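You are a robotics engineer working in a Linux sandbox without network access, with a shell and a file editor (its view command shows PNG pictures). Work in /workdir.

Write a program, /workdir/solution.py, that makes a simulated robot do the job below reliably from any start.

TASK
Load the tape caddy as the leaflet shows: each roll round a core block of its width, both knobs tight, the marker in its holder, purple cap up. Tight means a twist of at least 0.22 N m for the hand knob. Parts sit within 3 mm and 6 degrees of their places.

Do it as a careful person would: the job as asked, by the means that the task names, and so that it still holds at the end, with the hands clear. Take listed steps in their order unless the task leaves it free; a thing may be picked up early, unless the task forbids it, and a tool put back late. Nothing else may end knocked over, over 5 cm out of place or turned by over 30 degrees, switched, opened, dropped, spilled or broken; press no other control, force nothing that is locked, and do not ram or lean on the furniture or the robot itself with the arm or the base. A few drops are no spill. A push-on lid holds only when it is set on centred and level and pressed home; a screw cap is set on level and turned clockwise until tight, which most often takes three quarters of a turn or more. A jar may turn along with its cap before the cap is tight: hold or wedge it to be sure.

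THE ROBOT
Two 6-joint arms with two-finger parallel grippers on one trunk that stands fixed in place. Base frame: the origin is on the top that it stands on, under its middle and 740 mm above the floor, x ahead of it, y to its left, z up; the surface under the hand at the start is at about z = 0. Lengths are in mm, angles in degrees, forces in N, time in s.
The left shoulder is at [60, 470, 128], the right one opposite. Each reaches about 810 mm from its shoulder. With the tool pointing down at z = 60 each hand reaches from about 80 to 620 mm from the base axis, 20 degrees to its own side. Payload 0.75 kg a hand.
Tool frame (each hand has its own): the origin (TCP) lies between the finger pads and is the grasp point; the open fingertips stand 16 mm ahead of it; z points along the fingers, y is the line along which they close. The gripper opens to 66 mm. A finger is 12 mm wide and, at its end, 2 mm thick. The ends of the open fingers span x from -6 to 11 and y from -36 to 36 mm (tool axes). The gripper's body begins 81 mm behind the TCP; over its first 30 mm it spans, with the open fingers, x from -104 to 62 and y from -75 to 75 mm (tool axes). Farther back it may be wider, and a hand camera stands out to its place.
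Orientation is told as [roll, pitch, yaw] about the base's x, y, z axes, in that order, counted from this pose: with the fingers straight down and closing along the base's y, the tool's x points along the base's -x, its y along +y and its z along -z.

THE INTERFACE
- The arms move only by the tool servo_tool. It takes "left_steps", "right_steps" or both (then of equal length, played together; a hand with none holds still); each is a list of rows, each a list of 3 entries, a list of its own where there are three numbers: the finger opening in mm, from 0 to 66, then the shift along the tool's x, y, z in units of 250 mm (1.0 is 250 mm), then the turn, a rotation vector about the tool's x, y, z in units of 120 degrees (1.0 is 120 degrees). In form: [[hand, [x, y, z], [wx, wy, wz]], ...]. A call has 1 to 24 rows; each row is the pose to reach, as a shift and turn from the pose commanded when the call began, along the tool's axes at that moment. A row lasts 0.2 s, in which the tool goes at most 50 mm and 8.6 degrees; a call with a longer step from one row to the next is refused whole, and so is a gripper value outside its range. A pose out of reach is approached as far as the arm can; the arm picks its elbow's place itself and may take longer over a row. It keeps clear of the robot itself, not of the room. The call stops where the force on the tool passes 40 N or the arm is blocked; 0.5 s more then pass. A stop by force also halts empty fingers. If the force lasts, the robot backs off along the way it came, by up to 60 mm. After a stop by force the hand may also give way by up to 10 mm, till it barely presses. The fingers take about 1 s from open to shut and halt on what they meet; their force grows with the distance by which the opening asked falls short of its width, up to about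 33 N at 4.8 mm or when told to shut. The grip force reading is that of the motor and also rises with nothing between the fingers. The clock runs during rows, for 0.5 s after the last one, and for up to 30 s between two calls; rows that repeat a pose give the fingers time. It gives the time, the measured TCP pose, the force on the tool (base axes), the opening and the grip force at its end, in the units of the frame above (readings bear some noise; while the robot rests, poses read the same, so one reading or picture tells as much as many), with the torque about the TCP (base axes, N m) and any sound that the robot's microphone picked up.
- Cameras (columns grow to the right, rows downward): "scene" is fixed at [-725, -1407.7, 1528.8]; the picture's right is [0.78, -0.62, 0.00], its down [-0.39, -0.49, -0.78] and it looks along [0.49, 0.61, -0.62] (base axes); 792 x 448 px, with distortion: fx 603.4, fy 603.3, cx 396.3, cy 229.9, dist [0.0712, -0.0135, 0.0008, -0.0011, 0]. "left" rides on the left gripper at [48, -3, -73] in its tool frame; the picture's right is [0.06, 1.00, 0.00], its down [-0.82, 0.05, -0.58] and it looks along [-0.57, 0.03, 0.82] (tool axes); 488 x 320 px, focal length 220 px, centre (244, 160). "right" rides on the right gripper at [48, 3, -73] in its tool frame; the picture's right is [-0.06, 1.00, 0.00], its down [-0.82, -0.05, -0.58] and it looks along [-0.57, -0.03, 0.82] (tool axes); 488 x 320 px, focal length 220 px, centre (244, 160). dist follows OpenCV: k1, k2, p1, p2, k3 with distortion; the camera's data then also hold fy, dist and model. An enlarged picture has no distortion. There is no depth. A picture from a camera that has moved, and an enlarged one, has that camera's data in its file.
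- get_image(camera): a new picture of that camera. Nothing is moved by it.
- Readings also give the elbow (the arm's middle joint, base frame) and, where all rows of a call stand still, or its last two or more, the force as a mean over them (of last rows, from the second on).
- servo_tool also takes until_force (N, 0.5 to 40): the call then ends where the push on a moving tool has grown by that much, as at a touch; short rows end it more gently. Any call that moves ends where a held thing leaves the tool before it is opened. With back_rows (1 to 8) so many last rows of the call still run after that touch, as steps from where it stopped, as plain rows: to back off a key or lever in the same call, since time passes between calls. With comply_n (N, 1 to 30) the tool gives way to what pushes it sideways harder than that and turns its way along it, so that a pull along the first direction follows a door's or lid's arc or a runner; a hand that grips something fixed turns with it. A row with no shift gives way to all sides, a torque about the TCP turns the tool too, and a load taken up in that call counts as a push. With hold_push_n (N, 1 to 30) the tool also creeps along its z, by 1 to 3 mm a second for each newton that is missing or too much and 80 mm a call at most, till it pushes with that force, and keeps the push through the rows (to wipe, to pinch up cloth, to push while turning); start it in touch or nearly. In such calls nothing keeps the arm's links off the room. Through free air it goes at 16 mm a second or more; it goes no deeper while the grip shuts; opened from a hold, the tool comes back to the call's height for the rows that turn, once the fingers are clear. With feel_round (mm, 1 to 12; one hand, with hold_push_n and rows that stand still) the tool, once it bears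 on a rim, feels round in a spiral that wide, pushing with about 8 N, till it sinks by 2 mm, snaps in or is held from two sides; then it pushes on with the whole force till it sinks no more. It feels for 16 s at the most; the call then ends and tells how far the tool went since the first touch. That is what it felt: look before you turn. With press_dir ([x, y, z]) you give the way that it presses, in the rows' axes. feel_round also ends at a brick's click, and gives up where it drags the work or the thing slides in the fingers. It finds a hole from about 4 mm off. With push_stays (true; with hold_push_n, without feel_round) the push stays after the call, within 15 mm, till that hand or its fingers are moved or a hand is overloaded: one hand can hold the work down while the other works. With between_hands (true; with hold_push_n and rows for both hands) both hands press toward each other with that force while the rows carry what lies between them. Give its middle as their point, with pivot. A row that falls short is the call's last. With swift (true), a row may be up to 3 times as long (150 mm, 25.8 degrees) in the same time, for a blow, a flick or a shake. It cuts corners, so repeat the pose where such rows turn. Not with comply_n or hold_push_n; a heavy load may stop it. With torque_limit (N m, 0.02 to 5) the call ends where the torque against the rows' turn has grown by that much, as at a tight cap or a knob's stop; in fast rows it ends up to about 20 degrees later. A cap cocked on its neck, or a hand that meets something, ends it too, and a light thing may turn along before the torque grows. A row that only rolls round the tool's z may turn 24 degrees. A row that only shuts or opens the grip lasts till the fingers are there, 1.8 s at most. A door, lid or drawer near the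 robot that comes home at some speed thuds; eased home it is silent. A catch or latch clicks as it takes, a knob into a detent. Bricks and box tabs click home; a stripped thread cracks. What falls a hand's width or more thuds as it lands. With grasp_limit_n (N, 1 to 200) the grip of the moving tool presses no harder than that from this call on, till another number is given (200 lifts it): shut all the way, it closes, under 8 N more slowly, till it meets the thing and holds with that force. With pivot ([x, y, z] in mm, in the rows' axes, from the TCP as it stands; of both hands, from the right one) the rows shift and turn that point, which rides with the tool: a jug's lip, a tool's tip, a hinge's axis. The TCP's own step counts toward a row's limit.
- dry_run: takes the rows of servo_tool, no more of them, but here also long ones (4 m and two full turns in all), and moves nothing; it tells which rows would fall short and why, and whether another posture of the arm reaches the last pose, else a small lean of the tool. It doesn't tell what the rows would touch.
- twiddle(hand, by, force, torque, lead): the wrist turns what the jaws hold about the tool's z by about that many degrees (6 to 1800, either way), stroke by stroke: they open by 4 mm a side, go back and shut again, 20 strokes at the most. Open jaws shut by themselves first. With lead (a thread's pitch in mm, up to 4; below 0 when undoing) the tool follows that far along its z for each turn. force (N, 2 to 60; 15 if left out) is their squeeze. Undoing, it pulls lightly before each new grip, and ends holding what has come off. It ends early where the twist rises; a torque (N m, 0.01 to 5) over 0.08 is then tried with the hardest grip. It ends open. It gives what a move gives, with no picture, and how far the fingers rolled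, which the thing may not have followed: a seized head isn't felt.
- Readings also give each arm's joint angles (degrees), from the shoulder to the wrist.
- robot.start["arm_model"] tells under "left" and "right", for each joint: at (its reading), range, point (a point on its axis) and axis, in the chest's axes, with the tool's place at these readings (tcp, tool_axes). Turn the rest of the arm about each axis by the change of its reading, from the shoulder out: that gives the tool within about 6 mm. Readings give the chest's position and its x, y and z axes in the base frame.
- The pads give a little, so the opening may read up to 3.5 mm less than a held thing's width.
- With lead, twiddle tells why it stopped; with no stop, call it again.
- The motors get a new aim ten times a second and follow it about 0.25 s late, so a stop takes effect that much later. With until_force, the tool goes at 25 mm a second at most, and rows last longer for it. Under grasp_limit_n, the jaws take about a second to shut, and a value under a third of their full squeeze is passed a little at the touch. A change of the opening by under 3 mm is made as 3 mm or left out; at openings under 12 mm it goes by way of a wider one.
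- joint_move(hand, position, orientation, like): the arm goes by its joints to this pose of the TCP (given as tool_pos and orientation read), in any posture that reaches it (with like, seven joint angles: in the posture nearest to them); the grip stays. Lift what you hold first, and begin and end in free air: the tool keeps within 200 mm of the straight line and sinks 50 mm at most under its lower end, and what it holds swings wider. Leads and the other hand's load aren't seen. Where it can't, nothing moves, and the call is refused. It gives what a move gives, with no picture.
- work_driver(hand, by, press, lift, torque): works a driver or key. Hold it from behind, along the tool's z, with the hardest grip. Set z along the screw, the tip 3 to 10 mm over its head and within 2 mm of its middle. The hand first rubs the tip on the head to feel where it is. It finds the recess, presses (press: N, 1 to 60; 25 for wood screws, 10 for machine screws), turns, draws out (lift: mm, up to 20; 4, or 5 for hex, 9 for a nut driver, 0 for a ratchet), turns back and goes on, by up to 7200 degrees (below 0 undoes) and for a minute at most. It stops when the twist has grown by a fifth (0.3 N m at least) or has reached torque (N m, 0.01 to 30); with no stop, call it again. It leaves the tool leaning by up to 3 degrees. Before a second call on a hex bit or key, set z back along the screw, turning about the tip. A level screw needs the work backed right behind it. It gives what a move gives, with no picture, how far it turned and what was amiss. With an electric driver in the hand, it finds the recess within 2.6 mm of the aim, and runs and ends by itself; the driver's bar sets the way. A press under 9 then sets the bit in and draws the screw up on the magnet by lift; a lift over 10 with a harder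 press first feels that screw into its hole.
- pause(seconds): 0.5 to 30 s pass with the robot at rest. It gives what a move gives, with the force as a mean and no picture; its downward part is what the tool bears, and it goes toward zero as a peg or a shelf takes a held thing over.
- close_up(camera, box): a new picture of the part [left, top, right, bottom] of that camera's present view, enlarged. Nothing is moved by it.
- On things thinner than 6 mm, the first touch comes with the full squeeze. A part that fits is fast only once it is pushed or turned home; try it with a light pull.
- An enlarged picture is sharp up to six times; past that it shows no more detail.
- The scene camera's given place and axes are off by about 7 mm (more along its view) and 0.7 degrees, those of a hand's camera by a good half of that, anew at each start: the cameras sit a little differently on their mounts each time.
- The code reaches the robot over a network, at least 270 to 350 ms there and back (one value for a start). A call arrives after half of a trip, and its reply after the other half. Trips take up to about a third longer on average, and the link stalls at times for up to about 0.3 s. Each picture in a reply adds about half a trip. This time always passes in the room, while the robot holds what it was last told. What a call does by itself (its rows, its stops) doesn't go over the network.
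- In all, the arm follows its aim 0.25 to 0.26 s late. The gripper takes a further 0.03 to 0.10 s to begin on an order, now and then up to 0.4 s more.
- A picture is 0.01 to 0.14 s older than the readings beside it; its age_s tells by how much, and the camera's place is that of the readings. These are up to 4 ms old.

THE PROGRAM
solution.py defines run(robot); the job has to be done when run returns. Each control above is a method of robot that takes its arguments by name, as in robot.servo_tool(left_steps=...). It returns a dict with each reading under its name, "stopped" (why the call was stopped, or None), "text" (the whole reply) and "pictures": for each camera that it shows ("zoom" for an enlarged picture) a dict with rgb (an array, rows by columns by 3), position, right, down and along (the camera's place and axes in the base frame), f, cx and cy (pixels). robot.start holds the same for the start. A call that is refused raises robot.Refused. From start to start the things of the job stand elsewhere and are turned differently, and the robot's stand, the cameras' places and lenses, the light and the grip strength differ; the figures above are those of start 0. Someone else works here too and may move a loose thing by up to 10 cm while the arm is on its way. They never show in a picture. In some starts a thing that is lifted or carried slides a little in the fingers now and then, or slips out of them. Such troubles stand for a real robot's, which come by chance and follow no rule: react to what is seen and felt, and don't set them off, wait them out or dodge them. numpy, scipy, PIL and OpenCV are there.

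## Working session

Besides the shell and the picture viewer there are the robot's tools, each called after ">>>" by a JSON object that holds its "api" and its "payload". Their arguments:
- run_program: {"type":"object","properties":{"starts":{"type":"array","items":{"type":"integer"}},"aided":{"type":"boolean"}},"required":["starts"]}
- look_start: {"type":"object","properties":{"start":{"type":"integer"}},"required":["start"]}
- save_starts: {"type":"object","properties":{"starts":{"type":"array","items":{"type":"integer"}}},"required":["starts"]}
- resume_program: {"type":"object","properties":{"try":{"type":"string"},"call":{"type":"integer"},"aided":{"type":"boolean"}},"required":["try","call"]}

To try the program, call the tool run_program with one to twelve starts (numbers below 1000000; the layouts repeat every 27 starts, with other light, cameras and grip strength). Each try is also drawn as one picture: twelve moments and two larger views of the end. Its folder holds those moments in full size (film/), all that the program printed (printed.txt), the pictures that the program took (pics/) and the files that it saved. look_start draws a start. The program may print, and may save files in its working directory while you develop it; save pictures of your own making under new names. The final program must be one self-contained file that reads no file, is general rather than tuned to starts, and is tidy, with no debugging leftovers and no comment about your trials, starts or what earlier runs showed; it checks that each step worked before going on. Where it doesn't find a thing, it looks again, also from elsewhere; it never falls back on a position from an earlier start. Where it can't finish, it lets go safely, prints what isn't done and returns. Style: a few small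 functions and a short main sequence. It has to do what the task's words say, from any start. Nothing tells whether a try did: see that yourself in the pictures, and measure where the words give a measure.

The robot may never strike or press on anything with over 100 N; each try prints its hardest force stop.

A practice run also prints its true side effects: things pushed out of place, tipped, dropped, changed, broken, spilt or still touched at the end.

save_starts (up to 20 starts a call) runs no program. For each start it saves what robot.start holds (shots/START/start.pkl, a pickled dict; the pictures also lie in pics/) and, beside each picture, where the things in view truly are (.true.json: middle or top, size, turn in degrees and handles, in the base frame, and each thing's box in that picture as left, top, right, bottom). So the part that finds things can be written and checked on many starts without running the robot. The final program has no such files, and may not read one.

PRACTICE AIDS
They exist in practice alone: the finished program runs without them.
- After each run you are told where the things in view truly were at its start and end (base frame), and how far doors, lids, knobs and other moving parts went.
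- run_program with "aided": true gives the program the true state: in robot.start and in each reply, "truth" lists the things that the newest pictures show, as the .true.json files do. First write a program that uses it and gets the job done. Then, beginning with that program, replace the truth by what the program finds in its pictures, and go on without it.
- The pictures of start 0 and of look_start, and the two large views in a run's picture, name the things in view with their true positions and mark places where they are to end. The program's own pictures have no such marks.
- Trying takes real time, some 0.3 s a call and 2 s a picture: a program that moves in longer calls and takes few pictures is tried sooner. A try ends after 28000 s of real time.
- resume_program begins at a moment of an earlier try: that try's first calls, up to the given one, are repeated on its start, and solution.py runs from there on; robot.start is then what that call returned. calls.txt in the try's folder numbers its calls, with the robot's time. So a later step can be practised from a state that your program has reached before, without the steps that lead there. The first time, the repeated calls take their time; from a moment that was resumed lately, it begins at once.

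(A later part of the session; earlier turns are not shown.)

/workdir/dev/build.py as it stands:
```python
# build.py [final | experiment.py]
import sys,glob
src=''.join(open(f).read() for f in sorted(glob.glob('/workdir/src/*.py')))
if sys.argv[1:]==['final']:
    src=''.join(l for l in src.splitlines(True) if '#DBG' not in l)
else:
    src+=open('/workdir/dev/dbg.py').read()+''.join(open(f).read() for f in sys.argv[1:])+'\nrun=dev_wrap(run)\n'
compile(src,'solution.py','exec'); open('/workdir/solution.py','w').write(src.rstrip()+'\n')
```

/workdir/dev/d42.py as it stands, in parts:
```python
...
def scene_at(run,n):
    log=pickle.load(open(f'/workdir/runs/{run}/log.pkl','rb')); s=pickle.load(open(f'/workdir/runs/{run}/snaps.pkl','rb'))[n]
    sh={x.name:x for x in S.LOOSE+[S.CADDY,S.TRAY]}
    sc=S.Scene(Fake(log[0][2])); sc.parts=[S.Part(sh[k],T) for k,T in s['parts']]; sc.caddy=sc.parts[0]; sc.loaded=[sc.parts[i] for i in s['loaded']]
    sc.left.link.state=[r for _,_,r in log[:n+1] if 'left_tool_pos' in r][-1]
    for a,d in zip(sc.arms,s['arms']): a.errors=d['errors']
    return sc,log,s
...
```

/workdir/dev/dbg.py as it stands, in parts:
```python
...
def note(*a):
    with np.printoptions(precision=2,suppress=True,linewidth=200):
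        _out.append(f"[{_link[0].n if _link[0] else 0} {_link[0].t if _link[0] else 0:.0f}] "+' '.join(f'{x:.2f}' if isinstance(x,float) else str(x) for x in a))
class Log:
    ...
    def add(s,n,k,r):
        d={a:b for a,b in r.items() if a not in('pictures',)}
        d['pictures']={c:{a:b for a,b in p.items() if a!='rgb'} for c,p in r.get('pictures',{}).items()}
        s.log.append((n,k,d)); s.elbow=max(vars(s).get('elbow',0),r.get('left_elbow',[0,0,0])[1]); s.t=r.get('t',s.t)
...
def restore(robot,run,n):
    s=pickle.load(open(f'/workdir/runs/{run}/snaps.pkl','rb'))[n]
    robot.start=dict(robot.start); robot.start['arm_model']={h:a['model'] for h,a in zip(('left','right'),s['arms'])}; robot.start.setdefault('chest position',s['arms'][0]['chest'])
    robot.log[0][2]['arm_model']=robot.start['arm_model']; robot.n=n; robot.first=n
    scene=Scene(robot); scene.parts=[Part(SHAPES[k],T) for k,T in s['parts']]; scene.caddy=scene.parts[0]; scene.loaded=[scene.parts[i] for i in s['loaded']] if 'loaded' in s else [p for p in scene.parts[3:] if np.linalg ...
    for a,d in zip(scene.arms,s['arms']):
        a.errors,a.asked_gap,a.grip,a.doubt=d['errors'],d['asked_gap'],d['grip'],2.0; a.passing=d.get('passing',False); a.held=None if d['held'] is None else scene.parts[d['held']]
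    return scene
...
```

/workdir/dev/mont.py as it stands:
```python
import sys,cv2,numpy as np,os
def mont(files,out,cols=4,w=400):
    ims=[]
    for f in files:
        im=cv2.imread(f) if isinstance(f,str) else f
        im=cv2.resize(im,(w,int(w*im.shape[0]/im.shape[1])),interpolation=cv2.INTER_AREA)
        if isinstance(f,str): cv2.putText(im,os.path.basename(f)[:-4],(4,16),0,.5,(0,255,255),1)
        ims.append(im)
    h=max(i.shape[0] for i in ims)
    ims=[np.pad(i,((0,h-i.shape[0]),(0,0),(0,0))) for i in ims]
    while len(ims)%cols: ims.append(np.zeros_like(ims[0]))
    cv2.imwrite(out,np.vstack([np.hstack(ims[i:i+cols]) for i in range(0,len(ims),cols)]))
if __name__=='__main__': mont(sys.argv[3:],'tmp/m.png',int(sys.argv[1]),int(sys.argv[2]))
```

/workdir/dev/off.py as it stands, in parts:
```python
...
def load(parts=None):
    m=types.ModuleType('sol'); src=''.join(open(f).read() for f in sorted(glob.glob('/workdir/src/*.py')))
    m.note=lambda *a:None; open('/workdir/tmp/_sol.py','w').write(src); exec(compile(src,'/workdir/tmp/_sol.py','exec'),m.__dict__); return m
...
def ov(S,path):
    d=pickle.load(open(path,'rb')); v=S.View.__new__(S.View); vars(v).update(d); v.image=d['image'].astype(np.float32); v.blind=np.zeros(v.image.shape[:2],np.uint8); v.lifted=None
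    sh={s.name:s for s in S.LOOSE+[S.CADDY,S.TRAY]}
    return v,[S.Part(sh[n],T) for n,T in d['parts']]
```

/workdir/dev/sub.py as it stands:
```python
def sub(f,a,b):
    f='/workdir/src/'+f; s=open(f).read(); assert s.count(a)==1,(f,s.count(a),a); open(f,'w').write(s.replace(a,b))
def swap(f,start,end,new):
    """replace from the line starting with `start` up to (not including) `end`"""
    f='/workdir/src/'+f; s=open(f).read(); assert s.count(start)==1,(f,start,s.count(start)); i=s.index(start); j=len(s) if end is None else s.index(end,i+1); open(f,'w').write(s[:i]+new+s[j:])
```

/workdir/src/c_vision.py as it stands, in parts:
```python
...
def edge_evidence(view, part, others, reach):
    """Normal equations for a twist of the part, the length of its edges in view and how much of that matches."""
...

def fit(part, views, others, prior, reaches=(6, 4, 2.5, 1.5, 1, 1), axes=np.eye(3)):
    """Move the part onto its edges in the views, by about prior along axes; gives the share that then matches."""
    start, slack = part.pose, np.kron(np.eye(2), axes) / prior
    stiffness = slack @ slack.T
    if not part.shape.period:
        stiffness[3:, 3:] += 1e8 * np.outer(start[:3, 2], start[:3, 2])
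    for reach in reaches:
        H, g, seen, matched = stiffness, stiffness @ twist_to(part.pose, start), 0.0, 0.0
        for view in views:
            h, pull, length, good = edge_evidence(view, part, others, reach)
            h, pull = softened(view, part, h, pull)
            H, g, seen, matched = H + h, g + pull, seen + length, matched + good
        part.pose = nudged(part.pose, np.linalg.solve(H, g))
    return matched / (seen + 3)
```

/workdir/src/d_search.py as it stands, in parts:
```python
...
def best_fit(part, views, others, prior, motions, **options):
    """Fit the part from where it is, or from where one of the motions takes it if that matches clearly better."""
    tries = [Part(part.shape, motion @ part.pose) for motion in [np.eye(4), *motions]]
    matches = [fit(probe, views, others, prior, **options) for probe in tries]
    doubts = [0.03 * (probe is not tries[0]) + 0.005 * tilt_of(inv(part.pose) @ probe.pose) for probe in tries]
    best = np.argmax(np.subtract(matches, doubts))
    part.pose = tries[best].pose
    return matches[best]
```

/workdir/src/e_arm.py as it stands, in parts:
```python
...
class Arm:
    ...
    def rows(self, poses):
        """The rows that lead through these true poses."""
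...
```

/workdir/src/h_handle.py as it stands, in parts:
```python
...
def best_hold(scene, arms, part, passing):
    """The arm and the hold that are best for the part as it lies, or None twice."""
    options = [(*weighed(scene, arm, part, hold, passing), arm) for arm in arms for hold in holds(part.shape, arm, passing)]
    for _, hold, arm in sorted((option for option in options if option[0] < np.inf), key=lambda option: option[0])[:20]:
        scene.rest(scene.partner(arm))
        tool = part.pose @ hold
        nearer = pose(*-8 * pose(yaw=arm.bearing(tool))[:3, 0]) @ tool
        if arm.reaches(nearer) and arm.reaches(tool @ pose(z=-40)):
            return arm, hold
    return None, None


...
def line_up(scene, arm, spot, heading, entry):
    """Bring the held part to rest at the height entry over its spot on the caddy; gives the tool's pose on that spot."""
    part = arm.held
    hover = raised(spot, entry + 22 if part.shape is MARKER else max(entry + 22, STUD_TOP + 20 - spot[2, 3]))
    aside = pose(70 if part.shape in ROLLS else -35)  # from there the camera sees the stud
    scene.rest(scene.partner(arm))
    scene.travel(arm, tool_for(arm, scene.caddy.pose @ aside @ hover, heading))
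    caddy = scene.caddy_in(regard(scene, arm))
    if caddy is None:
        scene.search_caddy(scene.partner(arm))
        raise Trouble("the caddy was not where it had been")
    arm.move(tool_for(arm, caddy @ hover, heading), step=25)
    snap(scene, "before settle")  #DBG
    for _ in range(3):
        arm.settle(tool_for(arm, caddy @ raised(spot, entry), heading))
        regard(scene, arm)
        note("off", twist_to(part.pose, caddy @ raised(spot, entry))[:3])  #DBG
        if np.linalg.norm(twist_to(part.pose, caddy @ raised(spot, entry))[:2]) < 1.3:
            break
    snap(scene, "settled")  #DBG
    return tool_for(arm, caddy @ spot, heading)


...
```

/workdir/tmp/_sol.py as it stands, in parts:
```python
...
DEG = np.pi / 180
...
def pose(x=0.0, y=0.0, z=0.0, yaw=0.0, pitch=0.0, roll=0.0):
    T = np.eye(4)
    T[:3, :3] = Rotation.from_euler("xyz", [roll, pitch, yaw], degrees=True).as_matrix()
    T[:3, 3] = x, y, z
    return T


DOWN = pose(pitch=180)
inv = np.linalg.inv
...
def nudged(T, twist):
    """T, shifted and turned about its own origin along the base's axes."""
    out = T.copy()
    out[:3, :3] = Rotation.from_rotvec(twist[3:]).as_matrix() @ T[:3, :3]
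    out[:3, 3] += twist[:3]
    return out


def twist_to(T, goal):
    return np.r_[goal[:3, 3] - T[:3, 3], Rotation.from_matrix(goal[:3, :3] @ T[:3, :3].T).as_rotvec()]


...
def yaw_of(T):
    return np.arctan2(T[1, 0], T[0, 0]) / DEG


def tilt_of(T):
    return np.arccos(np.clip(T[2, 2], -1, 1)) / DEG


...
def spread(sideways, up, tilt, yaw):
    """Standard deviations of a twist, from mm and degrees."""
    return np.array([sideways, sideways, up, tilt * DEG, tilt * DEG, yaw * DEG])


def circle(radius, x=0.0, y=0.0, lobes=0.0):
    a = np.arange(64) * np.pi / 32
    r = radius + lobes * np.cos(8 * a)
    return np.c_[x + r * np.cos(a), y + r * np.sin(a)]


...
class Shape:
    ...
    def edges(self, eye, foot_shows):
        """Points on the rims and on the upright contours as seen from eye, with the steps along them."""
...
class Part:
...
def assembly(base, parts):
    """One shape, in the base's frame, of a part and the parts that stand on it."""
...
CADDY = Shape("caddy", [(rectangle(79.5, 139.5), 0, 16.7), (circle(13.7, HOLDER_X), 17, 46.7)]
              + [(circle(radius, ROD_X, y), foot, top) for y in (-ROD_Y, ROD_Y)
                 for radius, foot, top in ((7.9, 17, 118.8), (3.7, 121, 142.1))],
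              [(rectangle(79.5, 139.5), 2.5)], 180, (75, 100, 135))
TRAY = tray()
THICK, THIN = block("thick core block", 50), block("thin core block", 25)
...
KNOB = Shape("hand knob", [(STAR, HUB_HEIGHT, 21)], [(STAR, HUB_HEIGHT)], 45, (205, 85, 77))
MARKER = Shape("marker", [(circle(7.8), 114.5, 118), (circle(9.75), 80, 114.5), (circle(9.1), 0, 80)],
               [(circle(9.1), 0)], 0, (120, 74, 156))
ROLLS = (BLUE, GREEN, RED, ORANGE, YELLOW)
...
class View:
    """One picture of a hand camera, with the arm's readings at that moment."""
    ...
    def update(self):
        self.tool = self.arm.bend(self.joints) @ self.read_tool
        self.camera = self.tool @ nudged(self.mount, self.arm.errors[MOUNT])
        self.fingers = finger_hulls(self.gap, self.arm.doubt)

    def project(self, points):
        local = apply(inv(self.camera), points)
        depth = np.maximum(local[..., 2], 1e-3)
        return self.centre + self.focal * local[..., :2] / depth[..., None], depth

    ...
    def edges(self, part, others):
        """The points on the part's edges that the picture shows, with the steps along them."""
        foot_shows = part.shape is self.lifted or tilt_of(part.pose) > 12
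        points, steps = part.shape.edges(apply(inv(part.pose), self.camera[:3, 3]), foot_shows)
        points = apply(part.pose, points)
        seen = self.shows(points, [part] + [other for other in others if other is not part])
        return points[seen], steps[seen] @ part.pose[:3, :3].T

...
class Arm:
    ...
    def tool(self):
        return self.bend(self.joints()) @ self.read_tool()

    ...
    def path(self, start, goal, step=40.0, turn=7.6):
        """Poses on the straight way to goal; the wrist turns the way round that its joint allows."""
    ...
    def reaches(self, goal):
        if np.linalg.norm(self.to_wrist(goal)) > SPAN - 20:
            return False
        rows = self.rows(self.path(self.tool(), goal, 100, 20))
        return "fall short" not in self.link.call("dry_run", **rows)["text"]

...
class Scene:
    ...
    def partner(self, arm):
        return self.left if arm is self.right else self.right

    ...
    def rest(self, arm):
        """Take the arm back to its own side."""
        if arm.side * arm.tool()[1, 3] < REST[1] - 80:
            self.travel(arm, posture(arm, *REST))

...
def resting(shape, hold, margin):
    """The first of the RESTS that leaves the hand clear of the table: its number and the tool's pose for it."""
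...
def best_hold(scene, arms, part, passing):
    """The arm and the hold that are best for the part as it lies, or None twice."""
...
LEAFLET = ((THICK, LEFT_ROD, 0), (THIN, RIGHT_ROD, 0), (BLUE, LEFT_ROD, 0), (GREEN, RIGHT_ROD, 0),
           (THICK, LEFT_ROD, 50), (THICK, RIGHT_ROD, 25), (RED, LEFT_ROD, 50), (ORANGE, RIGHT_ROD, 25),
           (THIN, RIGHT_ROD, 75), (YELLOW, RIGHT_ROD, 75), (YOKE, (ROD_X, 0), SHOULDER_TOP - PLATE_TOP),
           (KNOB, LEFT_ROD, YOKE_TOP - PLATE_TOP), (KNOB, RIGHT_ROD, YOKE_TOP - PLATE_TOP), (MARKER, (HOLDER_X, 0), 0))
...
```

```bash
cd /workdir && sed -n '/caddy \[/,/SNAP step 1$/p' runs/037_start61/out.txt | sed -E 's/ +/ /g; s/stopped in row ([0-9]+).*now l[a-z ]*/row \1 TOUCH/' | cut -c1-140 | sed -n '14,62p'; grep -E "^\[[0-9 ]*\] (left|right) " runs/037_start61/out.txt
```

```text
[88 164] confirm thick core block 0.89 [ 0.26 0.12 -0.41 0. -0. 0.32]
[89 167] feel [0.1 0.01 1.01 0.04 0.06 0.1 ] [-0.5, 0.3, 2.3]
[90 169] feel [-0.08 -1.49 0.72 -0.07 -0. 0.08] [0.3, 2.4, 1.7]
[91 171] gap 32.90 23.80
[93 172] regard thick core block 0.87 [ 0.15 -0.17 0.46 -0.5 -0.14 0.22] 32.90
[96 177] regard thick core block 0.85 [-0.69 -0.28 -0.52 0.15 -1.08 0.54] 32.90
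[96 177] caddy_in 0.76 [ 0.08 -3.59 0.38 -0.05 0.05 0.04]
[96 177] caddy_in 0.72 [ 0.02 0.44 0.42 -0.01 0. 0.11]
[97 180] SNAP before settle
[99 184] settle [ 0.03 -0.14 -0.71 0.17 0.1 0.23]
[100 184] regard thick core block 0.87 [ 0.04 0.23 -0.12 -0.25 0.07 -0.52] 32.90
[100 184] off [-0.27 -0.1 -0.8 ]
[100 184] SNAP settled
[101 189] stopped left row 13 TOUCH[401.31 59.22 148.99] [-2.8, 3.4, -4.7]
[101 189] feel [ 0.6 -1.1 -87.49 1.07 1.27 -0.27] [-2.8, 3.4, -4.7]
[102 191] stopped left row 8 TOUCH[401.4 58.65 144.32] [-3.9, 3.6, -3.7]
[102 191] feel [ 0.52 -0.53 -82.82 1.54 1.26 0.27] [-3.9, 3.6, -3.7]
[103 191] TROUBLE the thick core block did not go down
[103 191] SNAP trouble
[105 194] regard thick core block 0.91 [ 2.86 -0.23 -5.08 -0.08 4. -1.52] 32.90
[108 197] regard thick core block 0.91 [ 0.22 -0.14 0.62 0.15 0.01 -0.05] 32.90
[108 197] caddy_in 0.71 [-0.05 -1.48 -0.05 0.05 -0.12 0.07]
[108 197] caddy_in 0.73 [ 0.01 -0.21 -0.05 0.01 -0.1 -0.01]
[109 199] SNAP before settle
[111 204] settle [0.88 0.62 0.24 0.23 0.2 0.03]
[112 207] settle [-0.88 -0.32 -0.17 -0.29 -0.15 -0.06]
[113 209] settle [-0.27 -0.11 -0.89 -0.08 -0.06 -0.02]
[114 209] regard thick core block 0.91 [-0.32 0.3 0.01 -0.06 -0.08 0.04] 32.90
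[114 209] off [-0.52 0.13 -1.01]
[114 209] SNAP settled
[115 213] stopped left row 10 TOUCH[401.24 55.74 159.76] [-2.1, 1.7, -0.5]
[115 213] feel [ 0.12 -0.6 -100.49 1.65 1.11 -0.92] [-2.1, 1.7, -0.5]
[116 215] stopped left row 6 TOUCH[400.73 56.71 160.83] [-7.0, 6.8, -3.0]
[116 215] feel [ 0.62 -1.57 -101.56 1.54 0.75 -0.95] [-7.0, 6.8, -3.0]
[117 215] TROUBLE the thick core block did not go down
[117 215] SNAP trouble
[119 218] regard thick core block 0.92 [ 2.25 -0.49 -2.63 0.57 6.83 -0.98] 33.30
[122 221] regard thick core block 0.94 [ 0.36 -0.22 -0.02 0.16 -0.04 -0.18] 33.30
[122 221] caddy_in 0.73 [-0. 5.48 0.37 -0.03 -0.11 0.04]
[122 221] caddy_in 0.71 [ 0. 0.08 0.35 -0. -0.12 0.03]
[123 223] SNAP before settle
[125 228] settle [-0.36 0.25 -0.73 -0.01 0.13 0.02]
[126 228] regard thick core block 0.92 [ 0.3 0.18 0.97 -0.16 -0.03 0.17] 33.30
[126 228] off [-0.64 0.46 0.26]
[126 228] SNAP settled
[127 236] feel [-0.39 0.35 -1.33 -0.09 0.24 -0.27] [1.1, 0.9, 3.5]
[127 236] SNAP lowered
[131 241] caddy_in 0.87 [ 0.16 0.21 -0.18 -0.08 -0.09 -0.25]
[131 241] caddy_in 0.87 [ 0.01 0.02 -0.18 -0.08 -0.09 -0.01]
[63 96] left [-1.58 -0.11  0.07  3.5   2.24  0.55  0.09 -0.12] [-7.19 -4.1   8.75] [ 0.26 -0.09  0.35]
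[63 96] right [ 0.76 -0.49  0.21 -1.25 -0.47  0.14  0.26  0.02] [ 1.43 -2.35 -4.24] [0.01 0.13 0.17]
```

```bash
cd /workdir && ls runs/037_start61/ov/ | grep -E "^0(096|108|122).*jpg"; python3 dev/mont.py 2 800 runs/037_start61/ov/0096_caddy.jpg runs/037_start61/ov/0122_caddy.jpg
```

```text
0096_caddy.jpg
0096_regard.jpg
0108_caddy.jpg
0108_regard.jpg
0122_caddy.jpg
0122_regard.jpg
```

View /workdir/tmp/m.png

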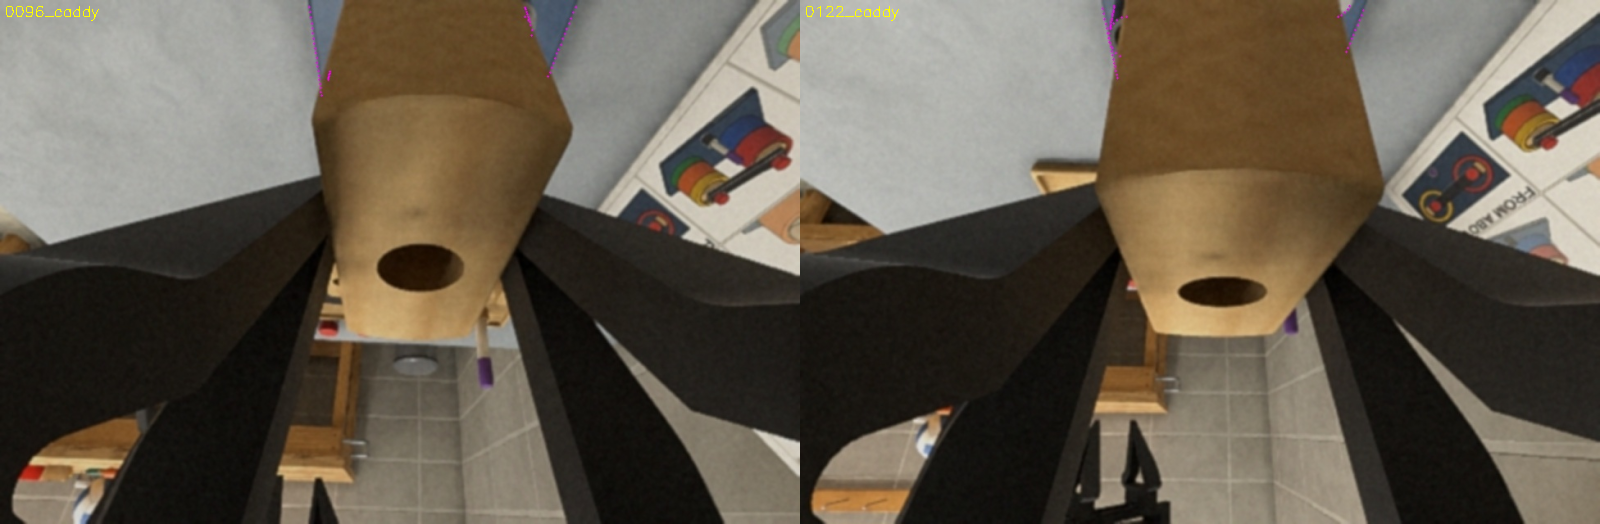

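```bash
cd /workdir/dev && cat > d47.py <<'EOF'
# caddy views while a part is held: evidence per step, and what another look-out would show
from off import *
S=load(); S.snap=S.show=lambda *a:None
import collections
sh={x.name:x for x in S.LOOSE+[S.CADDY,S.TRAY]}
out=collections.defaultdict(list)
for run in sys.argv[1:]:
    snaps=pickle.load(open(run+'/snaps.pkl','rb'))
    for n,s in snaps.items():
        if s['label']!='before settle' or not os.path.exists(f'{run}/ov/{n-1:04d}_caddy.pkl'): continue
        v,ps=ov(S,f'{run}/ov/{n-1:04d}_caddy.pkl'); parts=[S.Part(sh[k],T) for k,T in s['parts']]
        probe=S.Part(S.assembly(parts[0],[parts[i] for i in s['loaded']]),parts[0].pose); others=ps[1:]
        hi=[a['held'] for a in s['arms'] if a['held'] is not None][0]
        held=min(others,key=lambda p:np.linalg.norm(p.pose[:3,3]-v.tool[:3,3])+1000*(p.shape is not parts[hi].shape))
        row=[]
        for d in [(0,0,0),(-15,0,0),(-30,0,0),(0,0,25),(-20,0,25)]:
            M=S.pose(*d); w=S.View.__new__(S.View); vars(w).update(vars(v)); w.camera=M@v.camera; w.tool=M@v.tool
            oth=[S.Part(p.shape,M@p.pose) if p is held else p for p in others]
            X,st=w.edges(probe,oth); u=w.project(X)[0]; t=w.project(X+st)[0]-u; L=np.minimum(np.linalg.norm(t,axis=1)/6,1)
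            nrm=np.c_[t[:,1],-t[:,0]]/np.linalg.norm(t,axis=1)[:,None]
            dy=((w.project(X+[0,1,0])[0]-u)*nrm).sum(1); dx=((w.project(X+[1,0,0])[0]-u)*nrm).sum(1)
            row+=[L.sum(),np.sqrt(L@dx**2),np.sqrt(L@dy**2)]
        out[len(s['loaded'])].append(row)
for k in sorted(out):
    a=np.array(out[k]); print(k,S.LEAFLET[k][0].name[:6],len(a),'med',' | '.join(' '.join(f'{x:.0f}' if i==0 else f'{x:.1f}' for i,x in enumerate(r)) for r in np.median(a,0).reshape(-1,3)),'\n             min',' | '.join(' '.join(f'{x:.0f}' if i==0 else f'{x:.1f}' for i,x in enumerate(r)) for r in a.min(0).reshape(-1,3)))
EOF
python3 d47.py ../runs/030_* ../runs/034_* ../runs/037_*
```

```text
0 thick  19 med 57 7.7 5.0 | 59 8.4 6.2 | 55 8.0 7.0 | 46 6.6 4.0 | 46 6.7 5.2 
             min 23 4.5 2.5 | 14 4.3 3.4 | 18 4.7 3.8 | 11 2.8 0.5 | 8 2.2 0.0
1 thin c 15 med 67 8.5 5.5 | 68 9.6 6.9 | 66 9.1 7.8 | 52 7.4 4.9 | 56 7.8 6.0 
             min 47 7.3 4.6 | 59 8.8 6.4 | 54 8.2 7.2 | 30 5.9 3.4 | 43 6.8 5.5
2 blue t 16 med 98 10.0 6.7 | 88 9.7 6.1 | 58 7.2 4.2 | 89 8.0 5.4 | 75 7.8 5.0 
             min 84 9.3 5.9 | 75 9.2 5.6 | 52 6.5 3.7 | 72 7.1 4.9 | 63 6.9 4.4
3 green  16 med 113 11.8 8.0 | 101 11.8 7.3 | 74 9.8 5.8 | 103 8.9 6.7 | 85 8.9 5.9 
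             min 83 10.9 7.4 | 84 10.9 6.6 | 60 8.6 5.0 | 81 8.0 6.0 | 70 8.4 5.2
4 thick  16 med 93 9.6 6.0 | 113 10.2 7.7 | 135 10.5 9.1 | 73 7.8 5.1 | 101 8.3 7.1 
             min 27 5.5 2.3 | 42 7.8 6.6 | 77 8.6 8.7 | 15 3.4 1.6 | 38 6.0 5.9
5 thick  14 med 75 8.6 5.5 | 92 9.4 7.4 | 108 9.2 8.8 | 63 7.1 4.9 | 87 7.7 6.7 
             min 44 6.7 3.9 | 67 8.2 6.3 | 76 7.8 8.0 | 30 4.9 3.0 | 45 5.9 5.6
6 red ta 17 med 192 13.9 9.0 | 150 12.1 8.1 | 111 10.0 6.3 | 182 11.5 7.9 | 136 10.3 7.1 
             min 161 12.8 8.4 | 127 11.3 7.6 | 97 9.3 5.8 | 135 9.6 7.2 | 103 8.5 5.9
7 orange 16 med 143 12.1 8.2 | 116 11.2 7.2 | 90 8.9 5.5 | 109 9.2 6.8 | 89 8.5 5.7 
             min 110 10.5 7.5 | 90 9.7 6.6 | 75 8.0 4.7 | 83 7.3 6.1 | 70 6.9 5.2
8 thin c 16 med 139 14.0 7.5 | 161 14.4 9.1 | 180 14.7 10.4 | 121 11.7 6.5 | 145 12.0 8.2 
             min 77 10.6 5.6 | 115 12.1 8.7 | 138 12.1 10.0 | 58 8.3 4.5 | 94 9.2 7.6
9 yellow 15 med 208 18.7 9.5 | 171 16.6 8.8 | 140 14.0 7.5 | 189 15.4 9.3 | 142 13.3 8.1 
             min 192 17.4 9.0 | 160 15.3 8.5 | 131 13.0 6.6 | 172 14.5 8.7 | 131 12.5 7.6
10 yoke 17 med 133 12.4 9.3 | 144 12.7 12.2 | 165 13.6 13.9 | 99 9.1 6.4 | 107 9.0 9.7 
             min 102 10.6 7.5 | 95 9.3 10.1 | 126 10.8 12.6 | 68 7.5 5.2 | 78 7.4 7.4
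11 hand k 14 med 208 20.4 11.5 | 220 21.0 11.5 | 237 21.5 11.5 | 212 17.5 9.9 | 233 18.0 10.5 
             min 182 18.1 10.4 | 198 18.5 10.6 | 204 19.0 10.8 | 186 15.6 9.4 | 202 16.1 9.7
12 hand k 14 med 302 22.7 17.7 | 290 23.3 16.0 | 215 19.5 11.8 | 302 20.3 15.1 | 256 19.2 12.3 
             min 285 21.5 16.7 | 246 21.7 14.4 | 157 15.2 10.1 | 283 19.0 14.3 | 205 16.7 10.6
13 marker 15 med 197 15.1 12.6 | 178 13.5 11.2 | 174 12.5 10.3 | 228 14.7 12.5 | 213 13.5 11.1 
             min 152 13.3 11.2 | 149 12.7 9.9 | 146 11.7 9.5 | 182 13.0 11.8 | 175 12.5 10.1
```

```bash
cd /workdir/dev && python3 - <<'EOF'
from sub import *
sub('h_handle.py','''    aside = pose(70 if part.shape in ROLLS else -35)  # from there the camera sees the stud
''','''    aside = pose(70 if part.shape in ROLLS else -35 if part.shape in (KNOB, MARKER) else -60)  # to see past the part
''')
sub('h_handle.py','''    for _, hold, arm in sorted((option for option in options if option[0] < np.inf), key=lambda option: option[0])[:20]:
''','''    for _, hold, arm in sorted((option for option in options if option[0] < np.inf), key=lambda option: option[0]):
''')
sub('c_vision.py','''def fit(part, views, others, prior, reaches=(6, 4, 2.5, 1.5, 1, 1), axes=np.eye(3)):''','''def fit(part, views, others, prior, reaches=(6, 4, 2.5, 1.5, 1, 1), axes=np.eye(3), handicap=0):''')
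sub('c_vision.py','return matched / (seen + 3)','return (matched - handicap) / (seen + 3)')
sub('d_search.py','''    matches = [fit(probe, views, others, prior, **options) for probe in tries]
''','''    matches = [fit(probe, views, others, prior, handicap=1.5 * (probe is not tries[0]), **options) for probe in tries]
''')
EOF
cat > d48.py <<'EOF'
from off import *
S=load()
v,ps=ov(S,'/workdir/runs/037_start61/ov/0096_caddy.pkl'); s=pickle.load(open('/workdir/runs/037_start61/snaps.pkl','rb'))[63]
T=s['parts'][0][1]
for sh in [np.zeros(2),*S.circle(5)[::8]]:
    p=S.Part(S.CADDY,S.pose(*sh)@T); m=S.fit(p,[v],ps[1:],S.spread(2,1,.3,1)); print(sh,round(m,2),S.twist_to(T,p.pose)[:3],S.edge_evidence(v,p,ps[1:],1)[2:])
EOF
python3 d48.py
```

```text
[0. 0.] 0.66 [-0.69  1.8   0.15] (np.float64(30.616922944951916), np.float64(22.350098943316443))
[5. 0.] 0.6 [ 1.96  0.08 -1.57] (np.float64(25.70624727996408), np.float64(17.5539638611345))
[3.54 3.54] 0.58 [0.12 5.88 0.28] (np.float64(31.805728225546027), np.float64(20.644465482573075))
[0. 5.] 0.71 [-0.43  4.78  0.32] (np.float64(31.145854688957037), np.float64(24.407296079276325))
[-3.54  3.54] 0.61 [-1.38  2.71  0.15] (np.float64(25.52366754544477), np.float64(17.485117350261092))
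[-5.  0.] 0.52 [-2.95 -2.59 -0.25] (np.float64(34.15790467292491), np.float64(18.421068319546126))
[-3.54 -3.54] 0.48 [-2.34 -2.74  0.28] (np.float64(31.408952902577223), np.float64(16.523894745997463))
[-0. -5.] 0.77 [ 0.09 -3.54  0.42] (np.float64(23.130103599885985), np.float64(19.63287653188663))
[ 3.54 -3.54] 0.55 [ 0.22 -0.24 -0.08] (np.float64(30.14654750664725), np.float64(18.338146234727716))
```

```bash
cd /workdir/dev && python3 - <<'EOF'
from sub import *
sub('d_search.py','handicap=1.5 * (probe is not tries[0])','handicap=4 * (probe is not tries[0])')
sub('d_search.py','''    doubts = [0.03 * (probe is not tries[0]) + 0.005 * tilt_of(inv(part.pose) @ probe.pose) for probe in tries]
    best = np.argmax(np.subtract(matches, doubts))
''','''    best = np.argmax([match - 0.005 * tilt_of(inv(part.pose) @ probe.pose) for match, probe in zip(matches, tries)])
''')
EOF
cat > e21.py <<'EOF'
# which places near the right shoulder have a hold? (dry runs only)
def run(robot):
    scene=restore(robot,'034_start40',63); L,R=scene.arms
    scene.rest(L); scene.rest(R)
    rng=np.random.default_rng(0)
    for shape in (KNOB,THICK):
        part=[p for p in scene.parts if p.shape is shape][0]; keep=scene.parts
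        scene.parts=[p for p in keep if p.shape in (CADDY,TRAY) or p is part]
        for dist in (150,130,115):
            for bearing in (-10,15,45,75):
                part.pose=pose(60+dist*np.cos(bearing*DEG),-470+dist*np.sin(bearing*DEG),0,rng.uniform(0,180)); n=robot.n
                arm,hold=best_hold(scene,[R],part,False)
                if arm is None: arm,hold=best_hold(scene,scene.arms,part,True)
                T=None if arm is None else part.pose@hold
                note(shape.name,dist,bearing,part.pose[:2,3],robot.n-n,'NONE' if T is None else (round(tilt_of(T@DOWN)),round(yaw_of(T@DOWN)),resting(shape,hold,10)[0]))
        scene.parts=keep
EOF
cd ..; python3 dev/build.py dev/e21.py; python3 - <<'EOF'
import pickle,glob,numpy as np
seen=set()
for f in sorted(glob.glob('/workdir/runs/0[23]*/snaps.pkl')):
    s=pickle.load(open(f,'rb')); lay=int(f.split('start')[1].split('/')[0])%27
    z=[v for v in s.values() if v['label']=='step 0']
    if not z or lay in seen: continue
    seen.add(lay); print(lay,sorted((round(np.hypot(T[0,3]-60,T[1,3]+470)),n[:5],round(np.degrees(np.arctan2(T[1,3]+470,T[0,3]-60)))) for n,T in z[0]['parts'])[:2])
EOF
```

```text
3 [(153, 'hand ', 53), (238, 'thick', 67)]
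4 [(135, 'hand ', 3), (217, 'hand ', 24)]
5 [(176, 'thick', 0), (194, 'hand ', 27)]
6 [(209, 'hand ', 64), (247, 'hand ', 22)]
8 [(230, 'hand ', 18), (292, 'yoke', 28)]
7 [(177, 'thick', 64), (208, 'hand ', 1)]
9 [(216, 'hand ', 24), (232, 'hand ', 3)]
10 [(156, 'hand ', -1), (215, 'thick', 68)]
11 [(202, 'thick', 60), (223, 'hand ', 18)]
12 [(142, 'hand ', 57), (246, 'hand ', 2)]
0 [(164, 'hand ', 58), (231, 'hand ', 67)]
1 [(241, 'thick', 72), (322, 'hand ', 17)]
2 [(128, 'hand ', 47), (147, 'hand ', 9)]
13 [(158, 'hand ', 60), (227, 'hand ', 0)]
```

>>> {"api": "resume_program", "payload": {"try": "034_start40", "call": 63, "aided": true}}

```text
start 40: the program ran to its end; ended at 396 s after 804 calls; force stops 0; side effects: none; picture: runs/038_start40/film.png
truly, at the start (base frame, mm): caddy base middle [391.0, 0.0, 72.0], turned -91.0 degrees; thick core block middle [242.0, -235.0, 31.0], turned -90.0 degrees; blue court tape middle [256.0, 242.0, 31.0], turned -87.0 degrees; thin core block middle [446.0, -235.0, 19.0], turned -90.0 degrees; green court tape middle [307.0, 365.0, 19.0], turned -87.0 degrees; thick core block middle [310.0, -235.0, 31.0], turned -90.0 degrees; red court tape middle [440.0, 372.0, 31.0], turned -87.0 degrees; thick core block middle [514.0, -235.0, 31.0], turned -90.0 degrees; orange court tape middle [486.0, 254.0, 31.0], turned -87.0 degrees; thin core block middle [378.0, -235.0, 19.0], turned -90.0 degrees; yellow court tape middle [371.0, 248.0, 19.0], turned -87.0 degrees; carrying yoke middle [348.0, -318.0, 13.0], turned 0.0 degrees; chalk marker middle [508.0, -380.0, 65.0], turned -90.0 degrees; hand knob middle [137.0, -335.0, 11.0], turned 165.0 degrees; hand knob middle [283.0, -473.0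, 11.0], turned -153.0 degrees; parts tray middle [378.0, -300.0, 13.0], turned -90.0 degrees
truly, at the end (base frame, mm): caddy base middle [391.0, 0.0, 72.0], turned -91.0 degrees; thick core block middle [242.0, -235.0, 31.0], turned -90.0 degrees; blue court tape middle [256.0, 242.0, 31.0], turned -87.0 degrees; thin core block middle [446.0, -235.0, 19.0], turned -90.0 degrees; green court tape middle [307.0, 365.0, 19.0], turned -87.0 degrees; thick core block middle [310.0, -235.0, 31.0], turned -90.0 degrees; red court tape middle [440.0, 372.0, 31.0], turned -87.0 degrees; thick core block middle [514.0, -235.0, 31.0], turned -90.0 degrees; orange court tape middle [486.0, 254.0, 31.0], turned -87.0 degrees; thin core block middle [378.0, -235.0, 19.0], turned -90.0 degrees; yellow court tape middle [371.0, 248.0, 19.0], turned -87.0 degrees; carrying yoke middle [348.0, -318.0, 13.0], turned 0.0 degrees; chalk marker middle [508.0, -380.0, 65.0], turned -90.0 degrees; hand knob middle [137.0, -335.0, 11.0], turned 165.0 degrees; hand knob middle [283.0, -473.0, 11.0], turned -153.0 degrees; parts tray middle [368.0, 308.0, 8.0], turned -87.0 degrees
```

```bash
cd /workdir && cat runs/038_start40/out.txt | sed -E 's/ +/ /g'
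```

```text
[74 96] hand knob 150 -10 [ 207.72 -496.05] 11 (8, 2, 0)
[88 96] hand knob 150 15 [ 204.89 -431.18] 14 (8, 26, 0)
[90 96] hand knob 150 45 [ 166.07 -363.93] 2 (0, 30, 0)
[92 96] hand knob 150 75 [ 98.82 -325.11] 2 (0, 70, 0)
[106 96] hand knob 130 -10 [ 188.03 -492.57] 14 (15, -11, 0)
[119 96] hand knob 130 15 [ 185.57 -436.35] 13 (15, 7, 0)
[130 96] hand knob 130 45 [ 151.92 -378.08] 11 (8, 42, 0)
[146 96] hand knob 130 75 [ 93.65 -344.43] 16 (15, 64, 0)
[262 96] hand knob 115 -10 [ 173.25 -489.97] 116 NONE
[369 96] hand knob 115 15 [ 171.08 -440.24] 107 NONE
[486 96] hand knob 115 45 [ 141.32 -388.68] 117 NONE
[605 96] hand knob 115 75 [ 89.76 -358.92] 119 NONE
[608 96] thick core block 150 -10 [ 207.72 -496.05] 3 (20, 154, 0)
[612 96] thick core block 150 15 [ 204.89 -431.18] 4 (0, 6, 0)
[646 96] thick core block 150 45 [ 166.07 -363.93] 34 NONE
[653 96] thick core block 150 75 [ 98.82 -325.11] 7 (15, 32, 0)
[687 96] thick core block 130 -10 [ 188.03 -492.57] 34 NONE
[721 96] thick core block 130 15 [ 185.57 -436.35] 34 NONE
[726 96] thick core block 130 45 [ 151.92 -378.08] 5 (8, 54, 0)
[731 96] thick core block 130 75 [ 93.65 -344.43] 5 (8, 76, 0)
[765 96] thick core block 115 -10 [ 173.25 -489.97] 34 NONE
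[799 96] thick core block 115 15 [ 171.08 -440.24] 34 NONE
[833 96] thick core block 115 45 [ 141.32 -388.68] 34 NONE
[867 96] thick core block 115 75 [ 89.76 -358.92] 34 NONE
[867 96] max elbow y 460.90
```

```bash
cd /workdir/dev && cat > d49.py <<'EOF'
from off import *
import re
S=load(); log=pickle.load(open('/workdir/runs/038_start40/log.pkl','rb')); st=log[0][2]
lo,hi=int(sys.argv[1])-63,int(sys.argv[2])-63; rows=[]
for i,(n,k,r) in enumerate(log):
    if 'left_tool_pos' in r: st=r
    if n!='dry_run' or not lo<i<=hi: continue
    row=k['right_steps'][-1]; T=S.pose(*st['right_tool_pos'],*st['right_orientation'][::-1])@S.DOWN
    G=T@S.nudged(np.eye(4),np.r_[np.array(row[1])*250,np.array(row[2])*120*S.DEG])
    e=G[:2,3]-[60,-470]; d=np.linalg.norm(e); e/=d; t=r['text']
    why=re.findall(r'row \d+: ([^;]*); short by ([\d.]+) mm and ([\d.]+)',t); fix=re.findall(r'turned by (\[.*\])',t)
    rows.append((round(float(-G[:2,2]@e),2),round(d),round(G[2,3]),round(float(G[:2,0]@e),1),why[:1],fix))
for r in sorted(rows)[-int(sys.argv[3]):]: print(*r)
EOF
python3 d49.py 369 486 14; echo; python3 d49.py 612 646 10; sed -n '/^def reaches\|    def reaches/,/dry_run/p' ../src/e_arm.py; grep -n "in sorted((option" -A8 ../src/h_handle.py
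```

```text
0.41 111 23 -0.7 [("the arm would meet the robot's body", '4.0', '1.0')] []
0.41 111 24 0.7 [("the arm would meet the robot's body", '6.0', '5.0')] []
0.46 107 21 0.5 [("the arm would meet the robot's body", '62.0', '9.0')] []
0.5 112 23 -0.6 [("the arm would meet the robot's body", '65.0', '18.0')] []
0.5 113 23 0.6 [("the arm would meet the robot's body", '5.0', '4.0')] []
0.51 109 23 -0.9 [("the arm would meet the robot's body", '12.0', '5.0')] []
0.51 109 23 0.9 [('joint 6 at its end (1 is at the shoulder)', '37.0', '8.0')] ['[-20.0, -16.0, 15.0]']
0.58 114 22 -0.5 [("the arm would meet the robot's body", '62.0', '19.0')] []
0.58 114 22 0.5 [("the arm would meet the robot's body", '5.0', '4.0')] []
0.62 110 22 0.8 [('joint 6 at its end (1 is at the shoulder)', '49.0', '10.0')] ['[-9.0, -7.0, 9.0]']
0.62 111 22 -0.8 [("the arm would meet the robot's body", '11.0', '5.0')] []
0.65 115 22 0.5 [("the arm would meet the robot's body", '6.0', '5.0')] []
0.72 111 22 0.7 [('joint 6 at its end (1 is at the shoulder)', '52.0', '12.0')] ['[1.0, -13.0, 7.0]']
0.72 112 22 -0.7 [("the arm would meet the robot's body", '9.0', '4.0')] ['[-17.0, -13.0, 21.0]']

0.02 142 46 -0.0 [("the arm would meet the robot's body", '34.0', '4.0')] []
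0.02 146 47 -0.0 [("the arm would meet the robot's body", '9.0', '7.0')] []
0.03 143 47 -0.0 [("the arm would meet the robot's body", '33.0', '5.0')] []
0.03 144 47 -0.0 [("the arm would meet the robot's body", '33.0', '5.0')] []
0.03 146 46 -0.0 [("the arm would meet the robot's body", '15.0', '10.0')] []
0.03 146 47 -0.0 [("the arm would meet the robot's body", '10.0', '8.0')] []
0.04 144 47 -0.0 [("the arm would meet the robot's body", '33.0', '6.0')] []
0.05 145 47 -0.0 [("the arm would meet the robot's body", '27.0', '5.0')] []
0.05 148 46 -0.0 [("the arm would meet the robot's body", '23.0', '13.0')] []
0.07 146 46 -0.0 [("the arm would meet the robot's body", '29.0', '6.0')] []
    def reaches(self, goal):
        if np.linalg.norm(self.to_wrist(goal)) > SPAN - 20:
            return False
        rows = self.rows(self.path(self.tool(), goal, 100, 20))
        return "fall short" not in self.link.call("dry_run", **rows)["text"]
67:    for _, hold, arm in sorted((option for option in options if option[0] < np.inf), key=lambda option: option[0]):
68-        scene.rest(scene.partner(arm))
69-        tool = part.pose @ hold
70-        nearer = pose(*-8 * pose(yaw=arm.bearing(tool))[:3, 0]) @ tool
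71-        if arm.reaches(nearer) and arm.reaches(tool @ pose(z=-40)):
72-            return arm, hold
73-    return None, None
74-
75-
```

```bash
cd /workdir/dev && python3 - <<'EOF'
from sub import *
swap('h_handle.py','    for _, hold, arm in sorted((option','        if arm.reaches(nearer)','''    options = sorted((option for option in options if option[0] < np.inf), key=lambda option: option[0])
    margins = (8, 0) if passing else (8,)  # toward the shoulder, whose mount stands in the hand's way
    for margin, (_, hold, arm) in product(margins, options):
        scene.rest(scene.partner(arm))
        tool = part.pose @ hold
        nearer = pose(*-margin * pose(yaw=arm.bearing(tool))[:3, 0]) @ tool
''')
EOF
cd .. && cp -r src bak/src_v9 && python3 dev/build.py; sed -n '/^def best_hold/,/^def turns/p' src/h_handle.py
```

```text
def best_hold(scene, arms, part, passing):
    """The arm and the hold that are best for the part as it lies, or None twice."""
    options = [(*weighed(scene, arm, part, hold, passing), arm) for arm in arms for hold in holds(part.shape, arm, passing)]
    options = sorted((option for option in options if option[0] < np.inf), key=lambda option: option[0])
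    margins = (8, 0) if passing else (8,)  # toward the shoulder, whose mount stands in the hand's way
    for margin, (_, hold, arm) in product(margins, options):
        scene.rest(scene.partner(arm))
        tool = part.pose @ hold
        nearer = pose(*-margin * pose(yaw=arm.bearing(tool))[:3, 0]) @ tool
        if arm.reaches(nearer) and arm.reaches(tool @ pose(z=-40)):
            return arm, hold
    return None, None


def turns_further(scene, part, number):
```

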